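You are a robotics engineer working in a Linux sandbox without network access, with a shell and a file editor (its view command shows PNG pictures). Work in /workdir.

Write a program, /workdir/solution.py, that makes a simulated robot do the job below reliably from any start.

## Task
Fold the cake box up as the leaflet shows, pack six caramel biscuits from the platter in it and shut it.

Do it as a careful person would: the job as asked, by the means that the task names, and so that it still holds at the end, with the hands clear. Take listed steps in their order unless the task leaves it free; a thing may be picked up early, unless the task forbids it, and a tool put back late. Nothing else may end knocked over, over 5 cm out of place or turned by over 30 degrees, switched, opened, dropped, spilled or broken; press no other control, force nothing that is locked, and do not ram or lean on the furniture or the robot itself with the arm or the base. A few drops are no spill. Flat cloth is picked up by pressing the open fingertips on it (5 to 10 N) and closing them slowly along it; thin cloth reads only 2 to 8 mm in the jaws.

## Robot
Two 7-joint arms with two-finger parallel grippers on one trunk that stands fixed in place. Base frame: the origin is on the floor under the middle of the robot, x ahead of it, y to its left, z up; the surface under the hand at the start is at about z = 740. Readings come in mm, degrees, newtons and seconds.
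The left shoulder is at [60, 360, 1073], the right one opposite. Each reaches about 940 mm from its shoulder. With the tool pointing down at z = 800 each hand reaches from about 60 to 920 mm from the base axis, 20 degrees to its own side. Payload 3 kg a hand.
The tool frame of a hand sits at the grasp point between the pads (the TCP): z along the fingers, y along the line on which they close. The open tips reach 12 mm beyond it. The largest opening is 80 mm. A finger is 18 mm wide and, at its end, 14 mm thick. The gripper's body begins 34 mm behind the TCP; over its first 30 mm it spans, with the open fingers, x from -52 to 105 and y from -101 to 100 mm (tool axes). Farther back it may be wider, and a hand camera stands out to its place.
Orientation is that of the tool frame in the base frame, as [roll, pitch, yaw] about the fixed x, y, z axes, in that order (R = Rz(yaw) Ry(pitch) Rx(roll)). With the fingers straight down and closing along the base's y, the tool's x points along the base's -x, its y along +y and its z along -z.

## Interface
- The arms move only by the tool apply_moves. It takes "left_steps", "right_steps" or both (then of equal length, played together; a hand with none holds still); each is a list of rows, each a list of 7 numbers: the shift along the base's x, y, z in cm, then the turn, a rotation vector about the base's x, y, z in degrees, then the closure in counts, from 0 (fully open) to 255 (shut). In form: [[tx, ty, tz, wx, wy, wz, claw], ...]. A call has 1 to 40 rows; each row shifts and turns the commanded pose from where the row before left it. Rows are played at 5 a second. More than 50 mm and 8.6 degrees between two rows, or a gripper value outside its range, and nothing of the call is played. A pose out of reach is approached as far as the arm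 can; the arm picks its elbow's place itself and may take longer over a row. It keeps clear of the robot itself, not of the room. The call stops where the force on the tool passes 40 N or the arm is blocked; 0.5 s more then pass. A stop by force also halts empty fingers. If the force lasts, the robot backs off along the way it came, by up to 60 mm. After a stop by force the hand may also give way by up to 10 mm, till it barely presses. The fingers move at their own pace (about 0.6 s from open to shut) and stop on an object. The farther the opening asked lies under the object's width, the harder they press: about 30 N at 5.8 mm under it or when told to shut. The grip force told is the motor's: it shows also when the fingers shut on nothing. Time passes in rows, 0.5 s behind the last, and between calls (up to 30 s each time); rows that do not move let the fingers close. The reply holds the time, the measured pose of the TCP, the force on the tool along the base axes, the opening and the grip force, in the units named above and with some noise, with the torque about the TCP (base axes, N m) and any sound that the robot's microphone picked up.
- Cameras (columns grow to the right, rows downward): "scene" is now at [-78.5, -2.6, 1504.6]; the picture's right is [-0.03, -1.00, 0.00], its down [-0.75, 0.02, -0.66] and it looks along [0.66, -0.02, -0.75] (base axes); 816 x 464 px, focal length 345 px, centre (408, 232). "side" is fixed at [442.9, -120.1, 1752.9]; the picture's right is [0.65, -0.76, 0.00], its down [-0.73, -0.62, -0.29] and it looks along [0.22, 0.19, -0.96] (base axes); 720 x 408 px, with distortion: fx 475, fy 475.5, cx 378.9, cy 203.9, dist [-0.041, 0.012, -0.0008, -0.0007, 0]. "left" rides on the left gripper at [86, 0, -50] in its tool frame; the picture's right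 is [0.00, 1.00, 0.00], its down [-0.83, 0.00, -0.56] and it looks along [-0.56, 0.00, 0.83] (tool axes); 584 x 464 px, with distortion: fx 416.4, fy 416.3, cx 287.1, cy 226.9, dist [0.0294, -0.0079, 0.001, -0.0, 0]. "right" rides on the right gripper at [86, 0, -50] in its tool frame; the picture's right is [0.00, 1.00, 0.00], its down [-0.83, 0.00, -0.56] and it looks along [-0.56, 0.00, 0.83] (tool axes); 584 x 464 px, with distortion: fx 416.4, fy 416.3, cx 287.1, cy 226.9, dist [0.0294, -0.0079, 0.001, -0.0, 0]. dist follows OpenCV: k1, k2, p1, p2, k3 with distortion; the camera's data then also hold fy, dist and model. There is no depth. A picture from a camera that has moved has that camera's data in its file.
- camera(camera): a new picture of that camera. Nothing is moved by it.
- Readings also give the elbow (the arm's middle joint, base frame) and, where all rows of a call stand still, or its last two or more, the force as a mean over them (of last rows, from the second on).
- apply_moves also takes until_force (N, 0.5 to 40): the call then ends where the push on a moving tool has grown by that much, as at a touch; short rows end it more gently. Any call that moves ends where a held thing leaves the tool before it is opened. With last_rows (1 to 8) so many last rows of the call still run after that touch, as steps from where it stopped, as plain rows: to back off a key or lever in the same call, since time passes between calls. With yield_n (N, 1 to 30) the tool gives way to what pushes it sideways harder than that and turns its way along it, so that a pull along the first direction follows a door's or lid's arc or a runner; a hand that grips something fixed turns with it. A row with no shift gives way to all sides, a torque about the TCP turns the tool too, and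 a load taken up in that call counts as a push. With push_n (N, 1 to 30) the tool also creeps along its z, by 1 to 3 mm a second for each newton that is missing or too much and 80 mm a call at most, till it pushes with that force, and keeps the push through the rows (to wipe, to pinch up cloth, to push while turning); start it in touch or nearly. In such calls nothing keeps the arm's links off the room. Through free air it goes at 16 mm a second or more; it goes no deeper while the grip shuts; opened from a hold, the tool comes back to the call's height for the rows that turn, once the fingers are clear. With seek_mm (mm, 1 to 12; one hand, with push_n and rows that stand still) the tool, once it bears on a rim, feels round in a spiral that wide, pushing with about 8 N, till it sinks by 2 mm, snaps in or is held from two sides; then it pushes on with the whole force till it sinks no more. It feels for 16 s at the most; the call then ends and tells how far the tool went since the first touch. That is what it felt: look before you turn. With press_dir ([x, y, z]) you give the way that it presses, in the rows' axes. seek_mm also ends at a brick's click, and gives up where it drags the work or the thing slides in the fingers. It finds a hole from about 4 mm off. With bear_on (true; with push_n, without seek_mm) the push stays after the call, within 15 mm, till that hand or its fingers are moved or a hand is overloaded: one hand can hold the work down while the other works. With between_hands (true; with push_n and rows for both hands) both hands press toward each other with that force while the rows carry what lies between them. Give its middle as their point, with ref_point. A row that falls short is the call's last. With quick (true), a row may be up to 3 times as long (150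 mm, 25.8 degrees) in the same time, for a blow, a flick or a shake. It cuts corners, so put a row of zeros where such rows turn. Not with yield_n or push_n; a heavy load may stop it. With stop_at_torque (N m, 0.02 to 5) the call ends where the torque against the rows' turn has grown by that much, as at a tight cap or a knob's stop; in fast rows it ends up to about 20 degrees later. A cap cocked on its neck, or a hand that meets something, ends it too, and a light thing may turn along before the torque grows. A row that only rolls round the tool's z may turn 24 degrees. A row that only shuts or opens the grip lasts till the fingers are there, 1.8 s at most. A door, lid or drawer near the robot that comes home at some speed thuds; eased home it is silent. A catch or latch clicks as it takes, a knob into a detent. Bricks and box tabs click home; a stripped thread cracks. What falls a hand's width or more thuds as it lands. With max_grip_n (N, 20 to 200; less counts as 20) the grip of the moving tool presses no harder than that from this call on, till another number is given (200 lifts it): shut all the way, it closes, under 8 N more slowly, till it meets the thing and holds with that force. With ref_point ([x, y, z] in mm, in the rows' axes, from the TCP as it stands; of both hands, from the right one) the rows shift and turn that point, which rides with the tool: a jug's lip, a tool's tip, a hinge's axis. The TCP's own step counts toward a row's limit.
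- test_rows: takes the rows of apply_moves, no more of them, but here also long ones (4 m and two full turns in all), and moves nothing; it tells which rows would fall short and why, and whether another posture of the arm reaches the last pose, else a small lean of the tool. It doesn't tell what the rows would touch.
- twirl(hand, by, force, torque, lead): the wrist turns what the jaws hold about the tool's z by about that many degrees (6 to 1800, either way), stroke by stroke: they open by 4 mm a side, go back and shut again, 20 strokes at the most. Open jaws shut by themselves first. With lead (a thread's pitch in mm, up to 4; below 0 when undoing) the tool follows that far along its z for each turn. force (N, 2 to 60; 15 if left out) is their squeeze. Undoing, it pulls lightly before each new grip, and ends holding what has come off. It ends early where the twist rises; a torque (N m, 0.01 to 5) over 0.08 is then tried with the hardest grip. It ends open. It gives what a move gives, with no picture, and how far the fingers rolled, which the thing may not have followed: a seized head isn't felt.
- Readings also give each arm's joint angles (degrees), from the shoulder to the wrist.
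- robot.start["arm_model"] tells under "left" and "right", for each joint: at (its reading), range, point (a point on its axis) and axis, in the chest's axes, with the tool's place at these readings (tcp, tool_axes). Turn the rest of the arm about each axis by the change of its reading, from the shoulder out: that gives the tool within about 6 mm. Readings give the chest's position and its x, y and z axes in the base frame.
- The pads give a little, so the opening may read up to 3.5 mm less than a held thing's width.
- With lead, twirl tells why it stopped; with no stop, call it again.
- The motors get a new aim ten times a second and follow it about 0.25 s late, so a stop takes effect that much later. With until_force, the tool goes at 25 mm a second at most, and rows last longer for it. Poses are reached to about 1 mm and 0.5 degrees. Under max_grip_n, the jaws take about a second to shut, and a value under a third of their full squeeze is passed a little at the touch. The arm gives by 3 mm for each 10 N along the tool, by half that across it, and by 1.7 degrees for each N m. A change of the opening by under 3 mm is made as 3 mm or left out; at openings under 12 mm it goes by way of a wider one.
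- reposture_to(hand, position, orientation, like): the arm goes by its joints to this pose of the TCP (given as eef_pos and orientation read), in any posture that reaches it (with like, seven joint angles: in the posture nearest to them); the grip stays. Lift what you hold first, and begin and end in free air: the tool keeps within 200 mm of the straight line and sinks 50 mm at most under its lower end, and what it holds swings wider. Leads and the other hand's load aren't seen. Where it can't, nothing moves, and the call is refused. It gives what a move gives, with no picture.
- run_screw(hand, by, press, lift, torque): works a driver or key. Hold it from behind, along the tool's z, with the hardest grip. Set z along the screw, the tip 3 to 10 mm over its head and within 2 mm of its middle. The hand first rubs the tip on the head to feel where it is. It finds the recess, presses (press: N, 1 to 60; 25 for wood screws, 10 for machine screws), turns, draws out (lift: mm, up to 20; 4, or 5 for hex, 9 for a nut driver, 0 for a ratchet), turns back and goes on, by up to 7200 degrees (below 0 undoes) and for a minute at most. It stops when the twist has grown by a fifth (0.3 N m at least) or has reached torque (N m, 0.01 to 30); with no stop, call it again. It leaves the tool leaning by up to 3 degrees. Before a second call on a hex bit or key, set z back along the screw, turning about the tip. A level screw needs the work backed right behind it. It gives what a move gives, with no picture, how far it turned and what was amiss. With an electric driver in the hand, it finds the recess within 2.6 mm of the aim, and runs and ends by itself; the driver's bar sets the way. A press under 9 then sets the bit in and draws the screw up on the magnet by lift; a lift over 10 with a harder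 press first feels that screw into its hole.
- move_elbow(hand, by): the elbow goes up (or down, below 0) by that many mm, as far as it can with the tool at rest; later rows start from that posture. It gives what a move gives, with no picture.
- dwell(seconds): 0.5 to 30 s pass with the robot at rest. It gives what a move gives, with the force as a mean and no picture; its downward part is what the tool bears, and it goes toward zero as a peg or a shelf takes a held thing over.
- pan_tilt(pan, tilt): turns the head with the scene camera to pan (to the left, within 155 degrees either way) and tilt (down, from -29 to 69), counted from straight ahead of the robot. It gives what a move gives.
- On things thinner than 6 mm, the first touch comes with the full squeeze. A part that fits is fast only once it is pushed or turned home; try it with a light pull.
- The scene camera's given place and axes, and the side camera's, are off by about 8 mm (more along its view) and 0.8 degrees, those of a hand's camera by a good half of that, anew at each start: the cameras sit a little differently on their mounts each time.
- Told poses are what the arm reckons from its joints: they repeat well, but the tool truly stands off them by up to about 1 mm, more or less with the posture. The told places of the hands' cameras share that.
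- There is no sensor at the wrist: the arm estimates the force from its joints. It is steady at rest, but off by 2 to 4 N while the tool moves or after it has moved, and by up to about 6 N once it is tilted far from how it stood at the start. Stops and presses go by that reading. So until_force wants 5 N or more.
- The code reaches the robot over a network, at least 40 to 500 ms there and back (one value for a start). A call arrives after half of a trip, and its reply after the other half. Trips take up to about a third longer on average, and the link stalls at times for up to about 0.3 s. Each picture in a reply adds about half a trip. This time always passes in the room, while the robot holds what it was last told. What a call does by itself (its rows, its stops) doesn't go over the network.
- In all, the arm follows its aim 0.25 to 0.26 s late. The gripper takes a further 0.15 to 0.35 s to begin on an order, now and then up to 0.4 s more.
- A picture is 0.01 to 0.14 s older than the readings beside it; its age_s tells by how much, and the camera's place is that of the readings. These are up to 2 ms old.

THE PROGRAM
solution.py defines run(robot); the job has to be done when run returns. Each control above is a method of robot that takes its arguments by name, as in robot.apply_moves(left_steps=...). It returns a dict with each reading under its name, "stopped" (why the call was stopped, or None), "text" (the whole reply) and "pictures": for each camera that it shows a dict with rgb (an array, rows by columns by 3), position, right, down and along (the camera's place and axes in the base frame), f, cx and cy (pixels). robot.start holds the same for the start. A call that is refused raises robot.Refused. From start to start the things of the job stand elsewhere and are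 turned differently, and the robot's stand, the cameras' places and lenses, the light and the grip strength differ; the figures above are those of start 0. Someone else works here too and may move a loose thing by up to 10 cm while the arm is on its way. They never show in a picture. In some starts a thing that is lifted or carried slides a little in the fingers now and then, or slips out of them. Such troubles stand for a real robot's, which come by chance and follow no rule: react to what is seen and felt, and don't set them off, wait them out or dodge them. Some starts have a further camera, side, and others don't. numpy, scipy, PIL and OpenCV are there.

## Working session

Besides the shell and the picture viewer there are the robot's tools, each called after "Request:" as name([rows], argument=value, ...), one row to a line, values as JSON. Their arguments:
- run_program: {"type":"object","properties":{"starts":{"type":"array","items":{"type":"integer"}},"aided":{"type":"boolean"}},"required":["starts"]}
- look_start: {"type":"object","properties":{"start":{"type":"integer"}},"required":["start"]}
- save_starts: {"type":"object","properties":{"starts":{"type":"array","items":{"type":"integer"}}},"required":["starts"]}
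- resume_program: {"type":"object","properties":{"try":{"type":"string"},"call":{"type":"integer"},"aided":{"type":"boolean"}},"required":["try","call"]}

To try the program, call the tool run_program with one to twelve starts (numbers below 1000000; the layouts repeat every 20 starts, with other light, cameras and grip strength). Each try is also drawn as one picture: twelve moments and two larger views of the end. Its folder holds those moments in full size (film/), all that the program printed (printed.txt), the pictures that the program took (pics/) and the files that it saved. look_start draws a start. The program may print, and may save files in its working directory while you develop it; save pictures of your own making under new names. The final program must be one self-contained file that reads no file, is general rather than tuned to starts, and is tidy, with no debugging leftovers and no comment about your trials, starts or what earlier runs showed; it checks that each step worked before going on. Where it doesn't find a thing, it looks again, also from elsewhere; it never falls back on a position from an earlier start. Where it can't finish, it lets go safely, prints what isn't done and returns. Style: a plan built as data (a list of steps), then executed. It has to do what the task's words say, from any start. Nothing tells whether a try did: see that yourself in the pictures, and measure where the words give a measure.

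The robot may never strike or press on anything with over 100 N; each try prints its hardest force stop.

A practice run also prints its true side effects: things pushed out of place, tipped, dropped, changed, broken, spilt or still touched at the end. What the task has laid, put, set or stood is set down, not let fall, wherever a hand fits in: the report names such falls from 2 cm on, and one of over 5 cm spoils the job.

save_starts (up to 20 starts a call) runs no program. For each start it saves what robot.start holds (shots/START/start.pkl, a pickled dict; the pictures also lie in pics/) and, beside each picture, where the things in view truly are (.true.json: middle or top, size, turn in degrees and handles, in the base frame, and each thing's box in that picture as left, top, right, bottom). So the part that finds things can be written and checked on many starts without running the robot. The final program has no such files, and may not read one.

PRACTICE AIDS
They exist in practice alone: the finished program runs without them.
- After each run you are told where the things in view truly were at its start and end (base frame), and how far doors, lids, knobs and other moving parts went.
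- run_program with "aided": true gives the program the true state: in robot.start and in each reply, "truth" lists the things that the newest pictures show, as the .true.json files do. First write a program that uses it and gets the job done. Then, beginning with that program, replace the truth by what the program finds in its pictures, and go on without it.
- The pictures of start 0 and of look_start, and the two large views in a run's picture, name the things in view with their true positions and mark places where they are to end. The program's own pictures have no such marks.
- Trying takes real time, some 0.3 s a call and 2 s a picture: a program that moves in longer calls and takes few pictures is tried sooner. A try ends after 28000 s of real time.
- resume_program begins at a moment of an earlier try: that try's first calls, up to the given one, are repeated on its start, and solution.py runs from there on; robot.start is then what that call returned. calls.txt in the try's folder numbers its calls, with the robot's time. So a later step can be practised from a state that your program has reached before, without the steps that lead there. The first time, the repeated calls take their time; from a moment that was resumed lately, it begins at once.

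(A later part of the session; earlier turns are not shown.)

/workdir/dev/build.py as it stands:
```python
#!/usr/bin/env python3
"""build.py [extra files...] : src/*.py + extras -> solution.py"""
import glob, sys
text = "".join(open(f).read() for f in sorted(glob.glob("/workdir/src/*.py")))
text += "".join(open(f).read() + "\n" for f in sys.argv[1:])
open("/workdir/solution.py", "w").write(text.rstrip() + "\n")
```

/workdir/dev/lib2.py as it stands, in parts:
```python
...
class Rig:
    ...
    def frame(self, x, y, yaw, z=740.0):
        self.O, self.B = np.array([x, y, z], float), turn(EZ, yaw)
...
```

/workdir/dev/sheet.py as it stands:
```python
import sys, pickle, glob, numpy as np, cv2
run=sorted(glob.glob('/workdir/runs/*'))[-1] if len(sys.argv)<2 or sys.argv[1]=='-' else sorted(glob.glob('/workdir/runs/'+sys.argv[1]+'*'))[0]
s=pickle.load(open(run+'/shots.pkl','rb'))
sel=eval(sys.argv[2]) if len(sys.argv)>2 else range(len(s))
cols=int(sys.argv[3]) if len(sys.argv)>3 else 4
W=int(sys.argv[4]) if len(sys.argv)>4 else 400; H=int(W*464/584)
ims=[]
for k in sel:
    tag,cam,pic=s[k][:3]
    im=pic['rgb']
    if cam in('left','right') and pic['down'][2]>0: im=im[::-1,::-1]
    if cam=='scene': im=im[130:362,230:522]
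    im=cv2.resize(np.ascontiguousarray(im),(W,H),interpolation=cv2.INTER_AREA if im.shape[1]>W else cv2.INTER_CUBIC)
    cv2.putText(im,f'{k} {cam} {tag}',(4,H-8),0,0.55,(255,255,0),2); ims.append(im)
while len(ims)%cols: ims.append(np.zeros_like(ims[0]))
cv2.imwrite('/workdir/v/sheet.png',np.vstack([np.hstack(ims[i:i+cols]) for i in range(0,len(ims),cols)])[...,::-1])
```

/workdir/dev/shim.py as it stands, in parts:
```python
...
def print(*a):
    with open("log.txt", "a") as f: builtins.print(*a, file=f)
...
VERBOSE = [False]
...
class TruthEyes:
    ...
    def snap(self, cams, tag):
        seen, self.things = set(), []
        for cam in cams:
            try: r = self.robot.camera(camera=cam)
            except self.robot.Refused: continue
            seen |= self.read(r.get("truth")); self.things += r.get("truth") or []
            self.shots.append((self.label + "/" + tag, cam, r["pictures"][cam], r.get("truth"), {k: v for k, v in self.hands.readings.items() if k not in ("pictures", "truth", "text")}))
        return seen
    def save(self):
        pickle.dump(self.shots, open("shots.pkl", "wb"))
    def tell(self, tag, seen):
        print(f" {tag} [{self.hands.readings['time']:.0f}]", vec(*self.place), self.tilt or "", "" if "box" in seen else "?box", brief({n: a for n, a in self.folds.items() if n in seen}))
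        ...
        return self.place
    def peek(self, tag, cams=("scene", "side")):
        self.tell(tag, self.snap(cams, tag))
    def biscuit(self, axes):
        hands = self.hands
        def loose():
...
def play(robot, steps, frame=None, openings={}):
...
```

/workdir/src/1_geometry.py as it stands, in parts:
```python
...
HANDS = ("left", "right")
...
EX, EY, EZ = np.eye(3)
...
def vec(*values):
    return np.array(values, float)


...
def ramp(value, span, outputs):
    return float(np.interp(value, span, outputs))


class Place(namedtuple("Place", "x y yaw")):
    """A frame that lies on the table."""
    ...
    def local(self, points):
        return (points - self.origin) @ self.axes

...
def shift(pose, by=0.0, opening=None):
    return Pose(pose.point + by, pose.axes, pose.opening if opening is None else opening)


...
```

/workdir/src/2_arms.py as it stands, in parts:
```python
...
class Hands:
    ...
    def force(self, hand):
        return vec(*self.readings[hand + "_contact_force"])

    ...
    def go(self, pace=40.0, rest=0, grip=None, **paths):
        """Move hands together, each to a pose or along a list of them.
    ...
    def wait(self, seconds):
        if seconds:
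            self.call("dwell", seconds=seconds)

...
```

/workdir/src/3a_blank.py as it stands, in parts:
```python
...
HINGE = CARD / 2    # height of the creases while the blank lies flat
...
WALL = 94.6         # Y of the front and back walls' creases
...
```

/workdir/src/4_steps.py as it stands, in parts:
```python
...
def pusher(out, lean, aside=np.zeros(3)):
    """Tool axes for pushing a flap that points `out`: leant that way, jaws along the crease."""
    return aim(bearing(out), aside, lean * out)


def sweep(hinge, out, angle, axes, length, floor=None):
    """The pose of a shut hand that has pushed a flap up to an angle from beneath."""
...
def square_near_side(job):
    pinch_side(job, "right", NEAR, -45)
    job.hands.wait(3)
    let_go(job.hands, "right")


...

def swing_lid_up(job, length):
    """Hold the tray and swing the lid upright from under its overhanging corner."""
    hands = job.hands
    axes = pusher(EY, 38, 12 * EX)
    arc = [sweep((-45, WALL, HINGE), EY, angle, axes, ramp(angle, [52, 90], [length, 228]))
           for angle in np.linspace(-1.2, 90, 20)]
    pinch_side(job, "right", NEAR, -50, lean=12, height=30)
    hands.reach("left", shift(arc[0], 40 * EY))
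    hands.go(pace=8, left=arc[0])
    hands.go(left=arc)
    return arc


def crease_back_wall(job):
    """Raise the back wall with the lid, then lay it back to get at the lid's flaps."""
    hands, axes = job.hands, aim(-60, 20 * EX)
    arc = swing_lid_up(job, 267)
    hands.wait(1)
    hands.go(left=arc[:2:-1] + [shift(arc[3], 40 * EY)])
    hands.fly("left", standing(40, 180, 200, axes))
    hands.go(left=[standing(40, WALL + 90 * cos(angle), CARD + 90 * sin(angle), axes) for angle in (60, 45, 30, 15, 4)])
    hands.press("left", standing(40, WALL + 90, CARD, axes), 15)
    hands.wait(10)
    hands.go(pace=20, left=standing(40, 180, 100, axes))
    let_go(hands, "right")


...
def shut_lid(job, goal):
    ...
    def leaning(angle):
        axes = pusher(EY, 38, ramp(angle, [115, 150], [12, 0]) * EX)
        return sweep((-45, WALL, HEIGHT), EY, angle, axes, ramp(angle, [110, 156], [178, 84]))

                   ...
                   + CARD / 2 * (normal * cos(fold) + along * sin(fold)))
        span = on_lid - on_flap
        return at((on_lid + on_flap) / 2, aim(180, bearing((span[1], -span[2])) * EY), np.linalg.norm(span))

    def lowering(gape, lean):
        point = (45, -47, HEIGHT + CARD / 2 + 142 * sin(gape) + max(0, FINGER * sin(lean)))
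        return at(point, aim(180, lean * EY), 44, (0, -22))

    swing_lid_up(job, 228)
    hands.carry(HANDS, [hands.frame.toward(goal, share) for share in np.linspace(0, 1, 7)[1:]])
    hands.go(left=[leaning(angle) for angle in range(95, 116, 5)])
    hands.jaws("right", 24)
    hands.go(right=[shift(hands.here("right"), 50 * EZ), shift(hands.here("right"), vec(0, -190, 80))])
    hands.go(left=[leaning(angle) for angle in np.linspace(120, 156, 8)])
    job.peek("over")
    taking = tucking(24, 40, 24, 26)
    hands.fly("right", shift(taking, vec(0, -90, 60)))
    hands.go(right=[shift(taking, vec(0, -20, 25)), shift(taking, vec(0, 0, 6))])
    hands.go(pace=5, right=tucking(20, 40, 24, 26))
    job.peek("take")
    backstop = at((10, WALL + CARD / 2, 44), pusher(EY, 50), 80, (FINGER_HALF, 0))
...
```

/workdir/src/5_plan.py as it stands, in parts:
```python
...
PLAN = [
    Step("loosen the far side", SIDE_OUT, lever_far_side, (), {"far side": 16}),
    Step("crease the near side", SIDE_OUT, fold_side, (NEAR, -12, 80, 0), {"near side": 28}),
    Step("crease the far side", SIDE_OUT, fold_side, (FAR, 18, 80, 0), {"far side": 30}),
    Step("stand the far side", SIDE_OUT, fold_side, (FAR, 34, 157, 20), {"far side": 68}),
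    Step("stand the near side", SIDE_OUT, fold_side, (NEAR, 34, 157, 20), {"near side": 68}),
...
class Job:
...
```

```bash
cd /workdir; dev/L 230
```

```text
 survey [670] [464. 236.   0.]   nfe90 ffe90 fw90 wt80 iw99
== crease the back wall
 survey [694] [490. 170.  25.]   ns89 nfe90 ffe90 fw90 wt80 iw99
 survey [762] [493. 163.  25.]   ns90 nfe90 fw90 wt80 iw99 l37
== crease the tuck flap
 survey [786] [649. 230.  90.]   ns90 fs90 nbe87 fbe88 l36
 survey [825] [648. 230.  90.]   ns90 fs90 nbe87 fbe88 bw6 l4
== stand the near wing
 survey [873] [648. 230.  90.]   ns90 fs90 nbe87 fbe88 bw5 l3 nw95
== stand the far wing
 survey [921] [648. 231.  90.]   ns90 fs90 nbe87 fbe88 bw5 l3 nw95 fw98
== pack a biscuit
 survey [945] [490. 171.  25.]   ns90 nfe90 fw90 wt80 iw99 l4 tf53 fw98
 survey [969] [490. 171.  25.]   ns90 nfe90 fw90 wt80 iw99 l4 tf53 fw98
== pack a biscuit
 survey [994] [490. 171.  25.]   ns90 nfe90 fw90 wt80 iw99 l4 tf53 fw98
== pack a biscuit
 survey [1018] [490. 171.  25.]   ns90 nfe90 fw90 wt80 iw99 l4 tf53 fw98
== pack a biscuit
 survey [1043] [490. 171.  25.]   ns90 nfe90 fw90 wt80 iw99 l4 tf53 fw98
== pack a biscuit
 survey [1067] [490. 171.  25.]   ns90 nfe90 fw90 wt80 iw99 l4 tf53 fw98
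== pack a biscuit
 survey [1092] [490. 171.  25.]   ns90 nfe90 fw90 wt80 iw99 l4 tf53 fw98
== shut the lid
 over [1125] [512. 247.   0.]   ns91 nfe90 ffe90 fw90 wt80 iw99 l126 tf70 nw105
 take [1133] [512. 249.   0.]   ns91 nfe90 fw90 wt80 iw99 l125 tf70 nw103
   [1136] apply L[ 12.2 125.   67.2] F[1. 1. 7.] w79.9 g0 ['stopped in row 7 (left hand): the force on the tool passed its limit at 70 N (the readings are from after the stop); the commanded pose is now the measured one']
TROUBLE a move was stopped: stopped in row 7 (left hand): the force on the tool passed its limit at 70 N (the readings are from after the stop); the commanded pose is now the measured one
 trouble [1136] [564. 349.   1.]   ns88 nfe90 fw90 wt76 iw102 l127 tf58 nw114
 survey [1150] [564. 350.   1.]   ns88 fs88 nbe172 fbe172 wt76 bw36 l126 tf58 nw110 fw110
   [1157] apply L[91.5 29.7 62. ] F[-2.  2.  7.] w44.2 g1 ['stopped in row 4 (left hand): the force on the tool passed its limit at 46 N (the readings are from after the stop); the commanded pose is now the measured one']
TROUBLE a move was stopped: stopped in row 4 (left hand): the force on the tool passed its limit at 46 N (the readings are from after the stop); the commanded pose is now the measured one
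 trouble [1157] [565. 350.   0.]   fs88 ffe90 fbe172 fw90 wt76 iw102 bw36 l128 tf58 fw118
 survey [1167] [565. 350.   0.]   ns88 fs88 fw90 wt76 iw102 bw21 l80 tf58 nw95 fw98
```

```bash
cd /workdir; ls runs/039_start0/film; grep -E "^[0-9]+ (69[0-9]|7[0-5][0-9])\." runs/039_start0/calls.txt | tr '\n' ';'
```

```text
00_385s.png
01_488s.png
02_576s.png
03_671s.png
04_787s.png
05_874s.png
06_946s.png
07_994s.png
08_1043s.png
09_1092s.png
10_1136s.png
11_1168s.png
385 690.4 s reposture_to;386 692.6 s apply_moves;387 694.0 s reposture_to;388 694.1 s camera;389 694.3 s camera;390 694.5 s camera;391 696.0 s reposture_to;392 697.8 s apply_moves;393 697.9 s camera;394 699.4 s apply_moves;395 701.6 s apply_moves;396 707.7 s reposture_to;397 709.7 s apply_moves;398 711.7 s apply_moves;399 713.3 s apply_moves;400 717.9 s apply_moves;401 719.5 s dwell;402 724.0 s apply_moves;403 725.4 s apply_moves;404 732.4 s reposture_to;405 734.6 s apply_moves;406 736.0 s apply_moves;407 737.0 s apply_moves;408 747.6 s dwell;409 749.5 s apply_moves;410 751.3 s apply_moves;411 752.5 s apply_moves;412 753.5 s apply_moves;413 755.5 s reposture_to;414 757.5 s apply_moves;415 758.3 s apply_moves;416 759.9 s reposture_to;
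```

View /workdir/runs/039_start0/film.png

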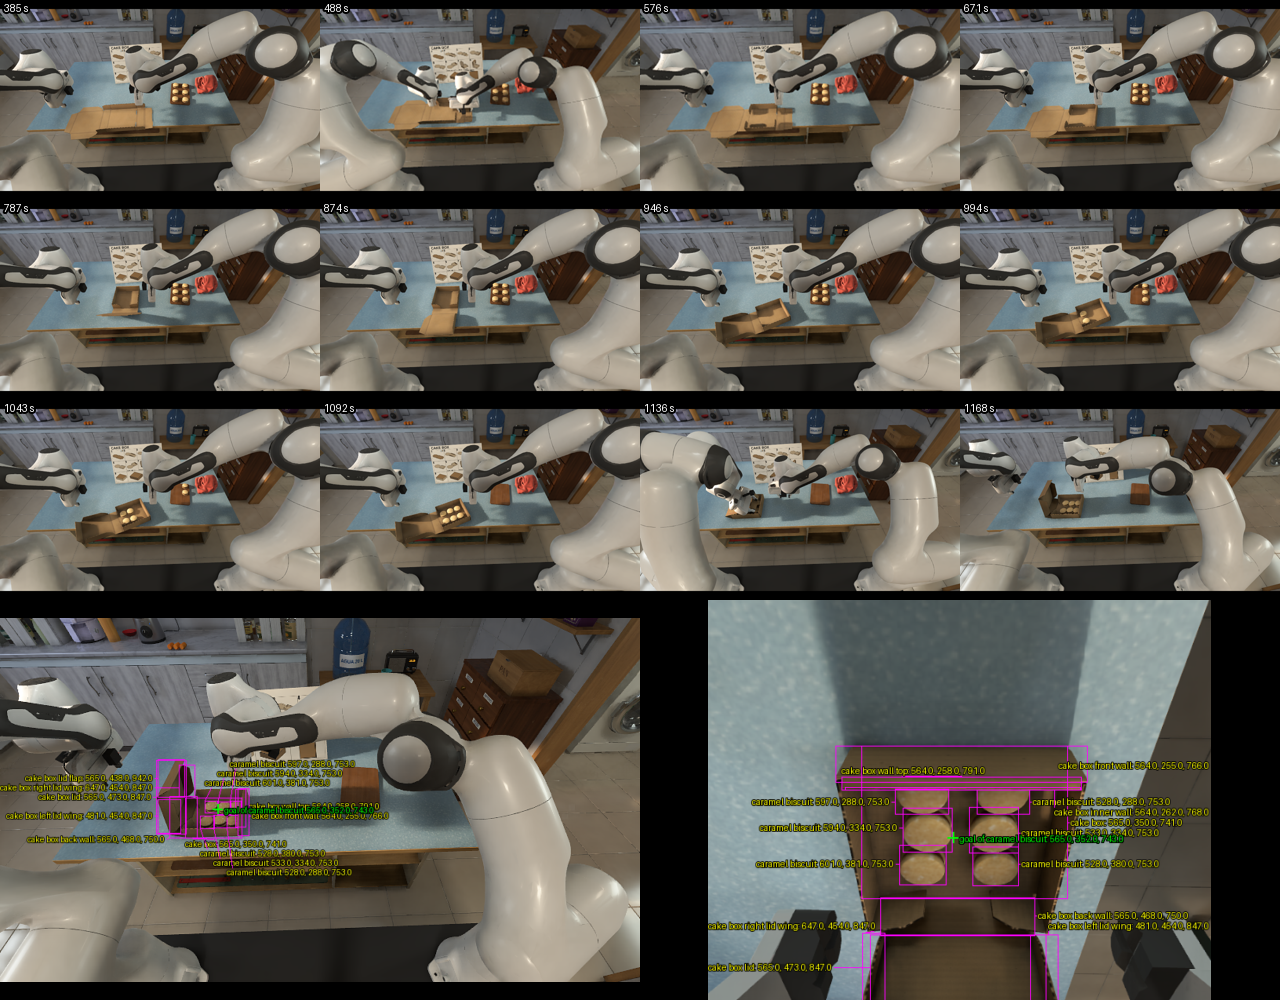

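```bash
cd /workdir; cat > dev/x.py <<'EOF'
def run(robot):
    job = Job(robot); hands = job.hands; hands.frame = Place(490, 170, 25)
    for h in HANDS: hands.aims[h] = shift(hands.aims[h], opening=0)
    VERBOSE[0] = True
    axes = pusher(EY, 38, 12 * EX)
    arc = lambda angle: sweep((-45, WALL, HINGE), EY, angle, axes, 267)
    try:
        for a in (8, 16, 24, 32, 40):
            hands.go(left=[arc(a - 4), arc(a)])
            job.eyes.peek(f"{a}", ("side", "scene", "right"))
    finally: job.eyes.save()
EOF
python3 dev/build.py dev/shim.py dev/x.py
```

```text
(no output)
```

Request:
resume_program(try="039_start0", call=399, aided=true)

```text
start 0: the program ran to its end; ended at 721 s after 20 calls; force stops 0; side effects: cake box flap is still touched; cake box left side is still touched; picture: runs/040_start0/film.png
truly, at the start (base frame, mm): cake box middle [527.0, 110.0, 741.0], turned -3.0 degrees; caramel biscuit middle [764.0, -233.0, 758.0], turned 82.0 degrees; cake box inside top [527.0, 112.0, 743.0], turned -3.0 degrees; caramel biscuit middle [775.0, -158.0, 758.0], turned 122.0 degrees; caramel biscuit middle [687.0, -223.0, 758.0], turned 162.0 degrees; caramel biscuit middle [698.0, -147.0, 758.0], turned -158.0 degrees; caramel biscuit middle [610.0, -212.0, 758.0], turned -118.0 degrees; caramel biscuit middle [621.0, -136.0, 758.0], turned -78.0 degrees; cake box right back ear middle [648.0, 222.0, 741.0], turned to 0.0 degrees (shut 90.0, open 0.0); cake box right side middle [641.0, 103.0, 741.0], turned to 0.0 degrees (shut 90.0, open 0.0); cake box right lid wing middle [645.0, 340.0, 741.0], turned to 0.0 degrees (shut 90.0, open 0.0); cake box back wall middle [534.0, 229.0, 741.0], turned to -0.0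 degrees (shut 90.0, open 0.0); cake box lid middle [541.0, 343.0, 741.0], turned to 0.0 degrees (shut 90.0, open 0.0); cake box inner wall middle [516.0, -64.0, 741.0], turned to 0.0 degrees (shut 90.0, open 0.0); cake box leaflet middle [947.0, 155.0, 873.0], turned -84.0 degrees; cake box wall top middle [518.0, -37.0, 741.0], turned to -0.0 degrees (shut 90.0, open 0.0)
truly, at the end (base frame, mm): cake box middle [489.0, 170.0, 742.0], turned 25.0 degrees; caramel biscuit middle [764.0, -233.0, 758.0], turned 82.0 degrees; cake box inside top [488.0, 171.0, 744.0], turned 25.0 degrees; caramel biscuit middle [775.0, -158.0, 758.0], turned 122.0 degrees; caramel biscuit middle [687.0, -223.0, 758.0], turned 162.0 degrees; caramel biscuit middle [698.0, -147.0, 758.0], turned -158.0 degrees; caramel biscuit middle [610.0, -212.0, 758.0], turned -118.0 degrees; caramel biscuit middle [621.0, -136.0, 758.0], turned -78.0 degrees; cake box lid flap middle [368.0, 428.0, 899.0], turned to 2.1 degrees (shut 90.0, open 0.0); cake box left front ear middle [473.0, 61.0, 766.0], turned to 89.6 degrees (shut 90.0, open 0.0); cake box left side middle [408.0, 132.0, 767.0], turned to 89.9 degrees (shut 90.0, open 0.0); cake box inner wall middle [526.0, 90.0, 768.0], turned to 98.7 degrees (shut 90.0, open 0.0); cake box wall top middle [528.0, 87.0, 791.0], turned to 80.3 degrees (shut 90.0, open 0.0); cake box front wall middle [529.0, 84.0, 766.0], turned to 89.5 degrees (shut 90.0, open 0.0); cake box lid middle [402.0, 355.0, 826.0], turned to 14.3 degrees (shut 90.0, open 0.0); cake box left lid wing middle [307.0, 313.0, 828.0], turned to 0.1 degrees (shut 90.0, open 0.0)
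truly, parts that move: cake box right back ear turns from 90 (shut) to 0 (open) degrees: 0 at the start, 0 to 88.2 on the way, 88.2 at the end; cake box right side turns from 90 (shut) to 0 (open) degrees: 0 at the start, 0 to 89.8 on the way, 89.8 at the end; cake box right lid wing turns from 90 (shut) to 0 (open) degrees: 0 at the start, 0 to 1.1 on the way, 1.1 at the end; cake box back wall turns from 90 (shut) to 0 (open) degrees: -0 at the start, -0.6 to -0 on the way, 0 at the end; cake box lid turns from 90 (shut) to 0 (open) degrees: 0 at the start, 0 to 14.5 on the way, 14.3 at the end; cake box inner wall turns from 90 (shut) to 0 (open) degrees: 0 at the start, 0 to 98.7 on the way, 98.7 at the end; cake box wall top turns from 90 (shut) to 0 (open) degrees: -0 at the start, -0 to 80.3 on the way, 80.3 at the end; cake box front wall turns from 90 (shut) to 0 (open) degrees: 89.5 at the start, 89.5 to 89.5 on the way, 89.5 at the end
```

```bash
cd /workdir; dev/L 230; python3 dev/sheet.py - "[0,1,2,6,7,8,12,13,14]" 3 420
```

```text
   [714] apply L[-47.8 359.6  22.2] F[ 2.  3. -1.] w0.0 g23 
 8 [714] [489. 170.  25.]   ns90 nfe90 fw90 wt80 iw99 l4
   [716] apply L[-48.4 351.9  58.1] F[ 0.  1. -0.] w0.0 g23 
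 16 [716] [489. 170.  25.]   ns90 nfe90 fw90 wt80 iw99 l8
   [717] apply L[-47.5 338.8  93.8] F[1. 0. 1.] w0.0 g24 
 24 [717] [489. 170.  25.]   ns90 nfe90 fw90 wt80 iw99 l12
   [719] apply L[-48.2 322.1 127.1] F[ 2.  2. -1.] w0.0 g24 
 32 [719] [489. 170.  25.]   ns90 nfe90 fw90 wt80 iw99 l14
   [720] apply L[-47.8 300.5 157.2] F[3. 1. 0.] w0.0 g24 
 40 [720] [489. 170.  25.]   ns90 nfe90 fw90 wt80 iw99 l14
```

View /workdir/v/sheet.png

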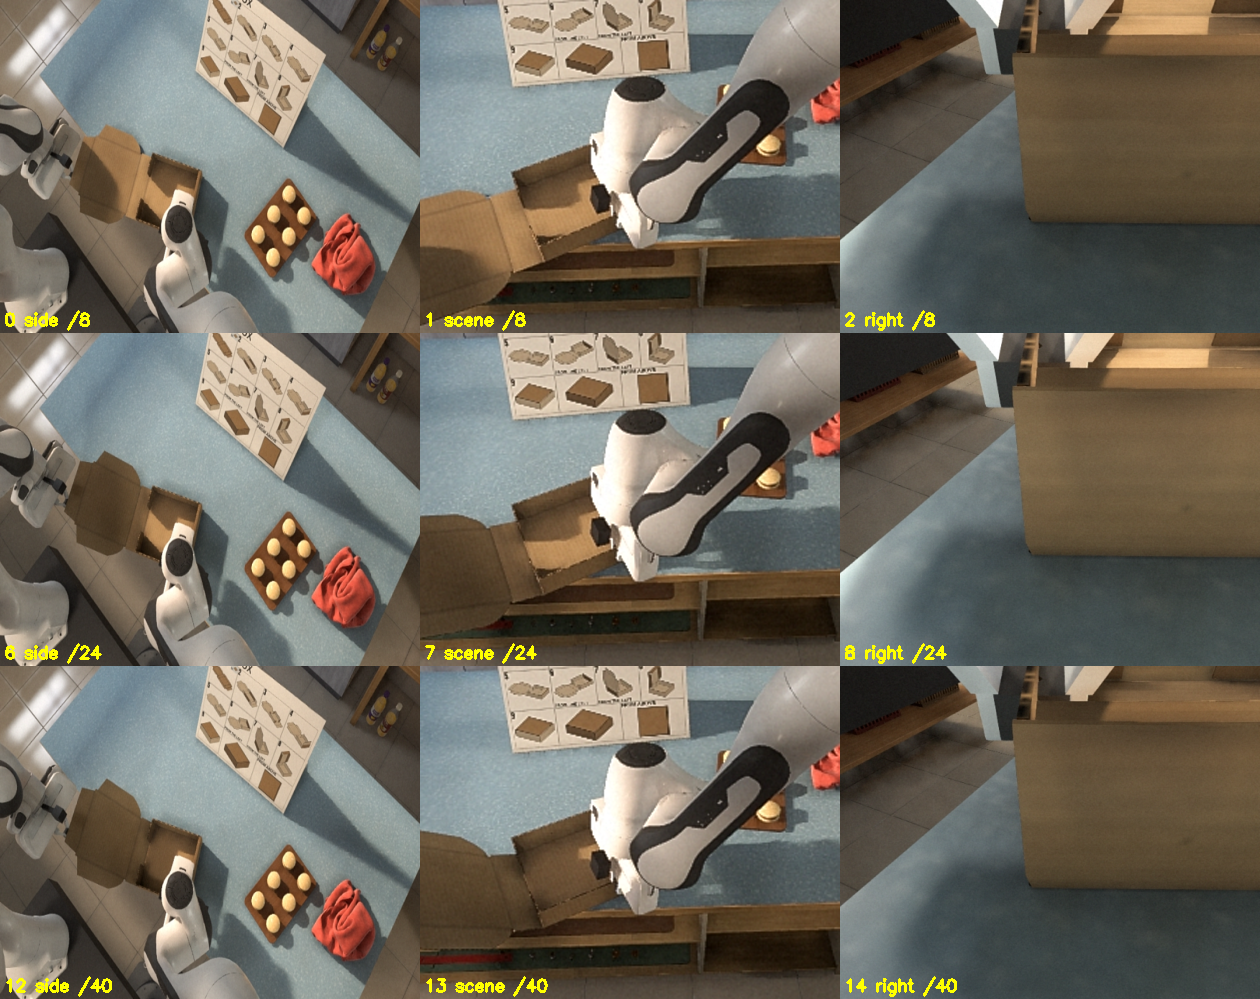

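```bash
cd /workdir; cat > dev/x.py <<'EOF'
def run(robot):
    job = Job(robot); hands = job.hands; hands.frame = Place(490, 170, 25)
    for h in HANDS: hands.aims[h] = shift(hands.aims[h], opening=0)
    VERBOSE[0] = True
    axes = pusher(EY, 38, 12 * EX)
    arc = lambda angle: sweep((-45, WALL, HINGE), EY, angle, axes, ramp(angle, [52, 90], [267, 228]))
    try:
        hands.go(left=[arc(a) for a in np.linspace(-1.2, 42, 10)])
        for a in (50, 58, 66, 74, 82, 90):
            hands.go(left=[arc(a - 4), arc(a)])
            job.eyes.peek(f"{a}", ("side", "scene"))
            for t in job.eyes.things:
                if t["name"] == "cake box lid": print("    lid centre", hands.frame.local(vec(*t["centre"])))
    finally: job.eyes.save()
EOF
python3 dev/build.py dev/shim.py dev/x.py
```

```text
(no output)
```

Request:
resume_program(try="039_start0", call=399, aided=true)

```text
start 0: the program ran to its end; ended at 724 s after 19 calls; force stops 0; side effects: cake box lid is still touched; cake box left side is still touched; picture: runs/041_start0/film.png
truly, at the start (base frame, mm): cake box middle [527.0, 110.0, 741.0], turned -3.0 degrees; caramel biscuit middle [764.0, -233.0, 758.0], turned 82.0 degrees; cake box inside top [527.0, 112.0, 743.0], turned -3.0 degrees; caramel biscuit middle [775.0, -158.0, 758.0], turned 122.0 degrees; caramel biscuit middle [687.0, -223.0, 758.0], turned 162.0 degrees; caramel biscuit middle [698.0, -147.0, 758.0], turned -158.0 degrees; caramel biscuit middle [610.0, -212.0, 758.0], turned -118.0 degrees; caramel biscuit middle [621.0, -136.0, 758.0], turned -78.0 degrees; cake box right back ear middle [648.0, 222.0, 741.0], turned to 0.0 degrees (shut 90.0, open 0.0); cake box right side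 middle [641.0, 103.0, 741.0], turned to 0.0 degrees (shut 90.0, open 0.0); cake box right lid wing middle [645.0, 340.0, 741.0], turned to 0.0 degrees (shut 90.0, open 0.0); cake box back wall middle [534.0, 229.0, 741.0], turned to -0.0 degrees (shut 90.0, open 0.0); cake box lid middle [541.0, 343.0, 741.0], turned to 0.0 degrees (shut 90.0, open 0.0); cake box inner wall middle [516.0, -64.0, 741.0], turned to 0.0 degrees (shut 90.0, open 0.0); cake box leaflet middle [947.0, 155.0, 873.0], turned -84.0 degrees; cake box wall top middle [518.0, -37.0, 741.0], turned to -0.0 degrees (shut 90.0, open 0.0)
truly, at the end (base frame, mm): cake box middle [490.0, 169.0, 742.0], turned 25.0 degrees; caramel biscuit middle [764.0, -233.0, 758.0], turned 82.0 degrees; cake box inside top [489.0, 171.0, 743.0], turned 25.0 degrees; caramel biscuit middle [775.0, -158.0, 758.0], turned 122.0 degrees; caramel biscuit middle [687.0, -223.0, 758.0], turned 162.0 degrees; caramel biscuit middle [698.0, -147.0, 758.0], turned -158.0 degrees; caramel biscuit middle [610.0, -212.0, 758.0], turned -118.0 degrees; caramel biscuit middle [621.0, -136.0, 758.0], turned -78.0 degrees; cake box lid flap middle [450.0, 254.0, 982.0], turned to 1.5 degrees (shut 90.0, open 0.0); cake box left side middle [409.0, 131.0, 766.0], turned to 89.9 degrees (shut 90.0, open 0.0); cake box inner wall middle [527.0, 90.0, 768.0], turned to 98.7 degrees (shut 90.0, open 0.0); cake box wall top middle [528.0, 86.0, 791.0], turned to 80.3 degrees (shut 90.0, open 0.0); cake box front wall middle [530.0, 83.0, 766.0], turned to 89.5 degrees (shut 90.0, open 0.0); cake box lid middle [444.0, 267.0, 873.0], turned to 36.5 degrees (shut 90.0, open 0.0); cake box left lid wing middle [350.0, 222.0, 876.0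], turned to 0.1 degrees (shut 90.0, open 0.0); cake box left back ear middle [395.0, 227.0, 766.0], turned to 87.7 degrees (shut 90.0, open 0.0)
truly, parts that move: cake box right back ear turns from 90 (shut) to 0 (open) degrees: 0 at the start, 0 to 0 on the way, 0 at the end; cake box right side turns from 90 (shut) to 0 (open) degrees: 0 at the start, 0 to 0 on the way, 0 at the end; cake box right lid wing turns from 90 (shut) to 0 (open) degrees: 0 at the start, 0 to 0 on the way, 0 at the end; cake box back wall turns from 90 (shut) to 0 (open) degrees: -0 at the start, -0 to -0 on the way, -0 at the end; cake box lid turns from 90 (shut) to 0 (open) degrees: 0 at the start, 0 to 36.5 on the way, 36.5 at the end; cake box inner wall turns from 90 (shut) to 0 (open) degrees: 0 at the start, 0 to 98.7 on the way, 98.7 at the end; cake box wall top turns from 90 (shut) to 0 (open) degrees: -0 at the start, -0 to 80.3 on the way, 80.3 at the end; cake box lid flap turns from 90 (shut) to 0 (open) degrees: 0.1 at the start, 0.1 to 2 on the way, 1.5 at the end
```

```bash
cd /workdir; dev/L 230; python3 dev/sheet.py - "[1,5,11]" 3 420
```

```text
   [716] apply L[-48.8 294.3 164.3] F[1. 1. 0.] w0.0 g23 
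   [717] apply L[-48.1 267.3 189.8] F[1. 1. 0.] w0.0 g23 
 50 [717] [489. 170.  25.]   ns90 nbe87 fw90 wt80 iw99 l14
    lid centre [ -1.6 188.3 103. ]
    lid centre [ -1.6 188.3 103. ]
   [718] apply L[-45.4 235.3 207.1] F[2. 3. 1.] w0.0 g23 
 58 [718] [489. 170.  25.]   ns90 nbe87 fw90 wt80 iw99 l14
    lid centre [ -1.1 172.7 116. ]
    lid centre [ -1.1 172.7 116. ]
   [720] apply L[-45.7 202.5 216.7] F[2. 1. 0.] w0.0 g24 
 66 [720] [489. 169.  25.]   ns90 nbe87 fw90 wt80 iw99 l13
    lid centre [ -0.6 154.8 126. ]
    lid centre [ -0.6 154.8 125. ]
   [721] apply L[-45.5 169.3 222.2] F[0. 2. 0.] w0.0 g23 
 74 [721] [490. 169.  25.]   ns90 nbe88 fw90 wt80 iw99 l12
    lid centre [ -1.1 137.3 133. ]
    lid centre [ -0.2 136.9 133. ]
   [722] apply L[-45.1 137.  222.8] F[-1.  2.  5.] w0.0 g24 
 82 [722] [490. 169.  25.]   ns90 nbe88 fw90 wt80 iw99 l12
    lid centre [ -0.1 118.1 137. ]
    lid centre [ -0.1 118.1 137. ]
   [724] apply L[-45.4 105.8 218.7] F[0. 2. 4.] w0.0 g24 
 90 [724] [490. 169.  25.]   ns90 nbe88 fw90 wt80 iw99 l36
    lid centre [ -0.7 107.4 133. ]
    lid centre [ -0.7 107.4 133. ]
```

View /workdir/v/sheet.png

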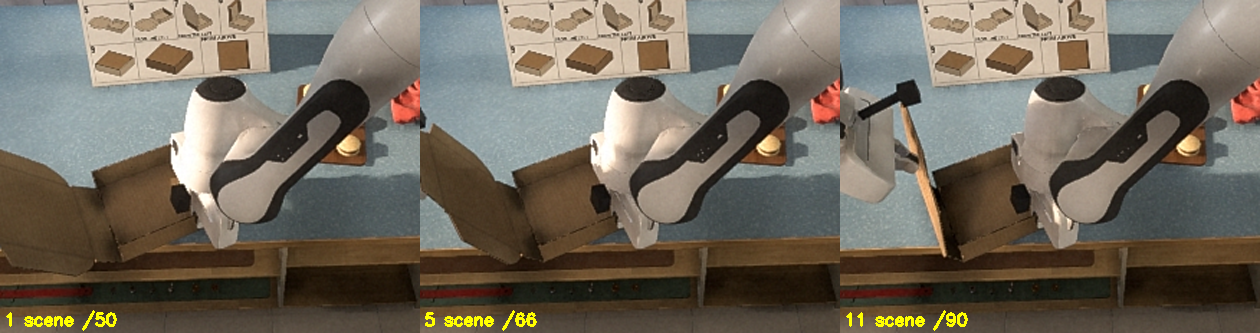

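```bash
cd /workdir; python3 - <<'EOF'
import sys,re; sys.path.insert(0,'dev'); from sub import sub
sub('src/4_steps.py','''    arc = [sweep((-45, WALL, HINGE), EY, angle, axes, ramp(angle, [52, 90], [length, 228]))
           for angle in np.linspace(-1.2, 90, 20)]''','''    arc = [sweep((-45, WALL, HINGE), EY, angle, axes, length) for angle in np.linspace(-1.2, top, 20)]''')
sub('src/4_steps.py','def swing_lid_up(job, length):','def swing_lid_up(job, length, top):')
sub('src/4_steps.py','swing_lid_up(job, 267)','swing_lid_up(job, 267, 100)')
sub('src/4_steps.py','swing_lid_up(job, 228)','swing_lid_up(job, 228, 90)')
sub('src/4_steps.py','''    hands.wait(1)
    hands.go(left=arc[:2:-1]''','''    hands.wait(3)
    job.peek("upright")
    hands.go(left=arc[:2:-1]''')
sub('src/4_steps.py','''    hands.go(left=[leaning(angle) for angle in range(95, 116, 5)])
''','''    hands.go(left=[leaning(angle) for angle in range(95, 116, 5)])
    job.peek("115")
''')
sub('dev/shim.py','''    def peek(self, tag, cams=("scene", "side")):
        self.tell(tag, self.snap(cams, tag))''','''    def peek(self, tag, cams=("scene", "side")):
        self.tell(tag, self.snap(cams, tag))
        print("      ", "; ".join(f"{n[9:]} {self.hands.frame.local(vec(*c)).round()}" for n, c in {t["name"]: t["centre"] for t in self.things if t["name"] in ("cake box lid", "cake box lid flap")}.items()),
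              *(f"{h[0].upper()} F{(self.hands.force(h) @ self.hands.frame.axes).round()}" for h in HANDS))''')
EOF
cat > dev/x.py <<'EOF'
def run(robot):
    play(robot, PLAN[10:], frame=(490, 170, 25))
EOF
python3 dev/build.py dev/shim.py dev/x.py; python3 dev/dry.py 10 11 2>&1 | cut -c1-200
```

```text
== 10 crease the back wall 2
   fly left fly:292<reach:300<swing_lid_up:562 CLEAR 274 ('block', 'block', np.float64(0.12)) room 12 wrist 279 zmin 88 [  8. -27. -66. 162.   4.  59.  59.]
    swing_lid_up:564<crease_back_wall:571  {'left limit': (15, 4, 6), 'left wrist near base': (16, 235)}
    crease_back_wall:574  {'left wrist near base': (11, 234), 'left limit': (13, 4, 6)}
27 calls
```

Request:
resume_program(try="039_start0", call=390, aided=true)

```text
start 0: the program ran to its end; ended at 1181 s after 309 calls; force stops 1, the hardest at 42 N; side effects: none; picture: runs/042_start0/film.png
truly, at the start (base frame, mm): cake box middle [527.0, 110.0, 741.0], turned -3.0 degrees; caramel biscuit middle [764.0, -233.0, 758.0], turned 82.0 degrees; cake box inside top [527.0, 112.0, 743.0], turned -3.0 degrees; caramel biscuit middle [775.0, -158.0, 758.0], turned 122.0 degrees; caramel biscuit middle [687.0, -223.0, 758.0], turned 162.0 degrees; caramel biscuit middle [698.0, -147.0, 758.0], turned -158.0 degrees; caramel biscuit middle [610.0, -212.0, 758.0], turned -118.0 degrees; caramel biscuit middle [621.0, -136.0, 758.0], turned -78.0 degrees; cake box right back ear middle [648.0, 222.0, 741.0], turned to 0.0 degrees (shut 90.0, open 0.0); cake box right side middle [641.0, 103.0, 741.0], turned to 0.0 degrees (shut 90.0, open 0.0); cake box right lid wing middle [645.0, 340.0, 741.0], turned to 0.0 degrees (shut 90.0, open 0.0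); cake box back wall middle [534.0, 229.0, 741.0], turned to -0.0 degrees (shut 90.0, open 0.0); cake box lid middle [541.0, 343.0, 741.0], turned to 0.0 degrees (shut 90.0, open 0.0); cake box inner wall middle [516.0, -64.0, 741.0], turned to 0.0 degrees (shut 90.0, open 0.0); cake box leaflet middle [947.0, 155.0, 873.0], turned -84.0 degrees; cake box wall top middle [518.0, -37.0, 741.0], turned to -0.0 degrees (shut 90.0, open 0.0)
truly, at the end (base frame, mm): cake box middle [526.0, 101.0, 741.0], turned -5.0 degrees; caramel biscuit middle [564.0, 132.0, 753.0], turned -141.0 degrees; cake box inside top [526.0, 102.0, 743.0], turned -5.0 degrees; caramel biscuit middle [488.0, 134.0, 753.0], turned -161.0 degrees; caramel biscuit middle [555.0, 89.0, 753.0], turned -139.0 degrees; caramel biscuit middle [497.0, 90.0, 753.0], turned 92.0 degrees; caramel biscuit middle [556.0, 44.0, 753.0], turned 133.0 degrees; caramel biscuit middle [489.0, 47.0, 753.0], turned 41.0 degrees; cake box wall top middle [518.0, 10.0, 791.0], turned to 79.4 degrees (shut 90.0, open 0.0); cake box lid flap middle [531.0, 166.0, 941.0], turned to 52.9 degrees (shut 90.0, open 0.0); cake box inner wall middle [519.0, 13.0, 768.0], turned to 99.6 degrees (shut 90.0, open 0.0); cake box front wall middle [518.0, 6.0, 766.0], turned to 89.5 degrees (shut 90.0, open 0.0); cake box lid middle [535.0, 212.0, 849.0], turned to 81.2 degrees (shut 90.0, open 0.0); cake box left lid wing middle [451.0, 199.0, 846.0], turned to 96.9 degrees (shut 90.0, open 0.0); cake box right side middle [616.0, 94.0, 766.0], turned to 88.6 degrees (shut 90.0, open 0.0); cake box left side middle [436.0, 108.0, 766.0], turned to 88.6 degrees (shut 90.0, open 0.0)
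truly, parts that move: cake box right back ear turns from 90 (shut) to 0 (open) degrees: 0 at the start, 0 to 172 on the way, 103.6 at the end; cake box right side turns from 90 (shut) to 0 (open) degrees: 0 at the start, 0 to 90.4 on the way, 88.6 at the end; cake box right lid wing turns from 90 (shut) to 0 (open) degrees: 0 at the start, 0 to 166.5 on the way, 98.3 at the end; cake box back wall turns from 90 (shut) to 0 (open) degrees: -0 at the start, -0.6 to 46.9 on the way, 26.3 at the end; cake box lid turns from 90 (shut) to 0 (open) degrees: 0 at the start, 0 to 127.2 on the way, 81.2 at the end; cake box inner wall turns from 90 (shut) to 0 (open) degrees: 0 at the start, 0 to 99.6 on the way, 99.6 at the end; cake box wall top turns from 90 (shut) to 0 (open) degrees: -0 at the start, -0 to 80.4 on the way, 79.4 at the end; cake box front wall turns from 90 (shut) to 0 (open) degrees: 89.5 at the start, 89.5 to 89.5 on the way, 89.5 at the end
```

```bash
cd /workdir; dev/L 230
```

```text
 survey [696] [490. 170.  25.]   ns89 nfe90 fbe88 fw90 wt80 iw99
== crease the back wall
 upright [723] [491. 169.  25.]   ns90 nfe90 fw90 wt80 iw99 l13
       lid flap [  0.  53. 245.]; lid [  0.  76. 138.] L F[2. 1. 0.] R F[ 0. -2. -0.]
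 survey [765] [490. 168.  25.]   ns91 nfe90 fw90 wt80 iw99 l39
== crease the tuck flap
 survey [789] [650. 230.  90.]   ns91 fs90 nbe87 fbe88 l38
 survey [828] [650. 228.  88.]   ns90 fs90 nbe87 fbe88 bw6 l4
== stand the near wing
 survey [876] [649. 227.  88.]   ns90 fs90 nbe87 fbe88 bw5 l3 nw97
== stand the far wing
 survey [924] [649. 228.  88.]   ns90 fs90 nbe87 fbe88 bw4 l3 nw97 fw98
== pack a biscuit
 survey [948] [491. 171.  25.]   ns90 nfe90 fw90 wt80 iw99 l3 tf52 fw98
 survey [972] [491. 171.  25.]   ns90 nfe90 fw90 wt80 iw99 l3 tf52 fw98
== pack a biscuit
 survey [997] [491. 171.  25.]   ns90 nfe90 fw90 wt80 iw99 l3 tf52 fw98
== pack a biscuit
 survey [1021] [491. 171.  25.]   ns90 nfe90 fw90 wt80 iw99 l3 tf52 fw98
== pack a biscuit
 survey [1046] [491. 171.  25.]   ns90 nfe90 fw90 wt80 iw99 l4 tf52 fw98
== pack a biscuit
 survey [1070] [491. 171.  25.]   ns90 nfe90 fw90 wt80 iw99 l4 tf52 fw98
== pack a biscuit
 survey [1094] [491. 171.  25.]   ns90 nfe90 fw90 wt80 iw99 l4 tf52 fw98
== shut the lid
 115 [1121] [520. 155.   0.]   ns90 nfe90 fw90 wt80 iw99 l70 tf52 nw97
       lid flap [  0.  20. 198.]; lid [ -1.  83. 117.] L F[-4.  4. 15.] R F[ 2. -2. -1.]
 over [1128] [520. 155.   0.]   ns92 nbe170 wt80 bw45 l111 tf52 nw108 fw110
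       lid [ 0. 47. 73.]; lid flap [  0. -52. 100.] L F[ 0. -1.  3.] R F[-0. -0.  0.]
 take [1136] [520. 155.   0.]   ns92 nbe172 fw90 wt80 iw99 l111 tf52 nw106
       lid [ 0. 45. 71.]; lid flap [  0. -55.  94.] L F[ 0. -0.  0.] R F[-1.  1.  1.]
 stop [1139] [521. 134.   1.]   fbe172 fw90 wt80 iw99 bw30 l124 tf52 fw106
       lid flap [  2. -63.  95.]; lid [ 1. 35. 65.] L F[0. 4. 3.] R F[ 0. -0.  1.]
 fold [1142] [521. 134.   1.]   fs90 fbe172 wt80 iw99 bw29 l125 tf52 fw105
       lid flap [  2. -63.  93.]; lid [ 1. 35. 64.] L F[1. 1. 2.] R F[-0. -0.  0.]
 in [1145] [521. 134.   1.]   fs88 fw90 wt80 iw99 bw34 l127 tf60 fw107
       lid flap [  2. -71.  73.]; lid [ 1. 29. 58.] L F[ 1. -1.  7.] R F[-2. -5. 15.]
 free [1149] [522. 132.   0.]   fs88 nfe90 fw90 wt80 iw99 l126 tf53 fw114
       lid flap [  2. -77.  69.]; lid [ 2. 25. 56.] L F[ 1.  1. -0.] R F[-1. -1.  4.]
   [1151] apply R[ 47.  -67.4  77.9] F[ 1. -1.  6.] w43.9 g0 ['stopped in row 8 (right hand): the force on the tool passed its limit at 42 N (the readings are from after the stop); the commanded pose is now the measured one']
TROUBLE a move was stopped: stopped in row 8 (right hand): the force on the tool passed its limit at 42 N (the readings are from after the stop); the commanded pose is now the measured one
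 trouble [1151] [522. 132.   0.]   fs88 fbe172 fw90 wt79 iw100 l126 tf53 fw118
       lid flap [  2. -79.  66.]; lid [ 2. 23. 55.] L F[ 0.  2. -0.] R F[ 1. -1.  6.]
 survey [1165] [522. 132.   0.]   ns88 nfe90 fw90 wt79 iw100 l81 tf53 nw97 fw98
 MOVED [1170] [526. 101.  -5.]   fs89 fbe142 wt79 bw39 l84 tf53 nw99 fw100
TROUBLE the box has been moved
 trouble [1170] [526. 101.  -5.]   fs89 fbe142 wt79 bw39 l84 tf53 nw99 fw100
       lid flap [  5. -15. 184.]; lid [ 10.  53. 108.] L F[1. 2. 2.] R F[-0.  0. -0.]
 survey [1180] [526. 101.  -5.]   ns89 fs89 fw90 wt79 iw100 l81 tf53 nw97
```

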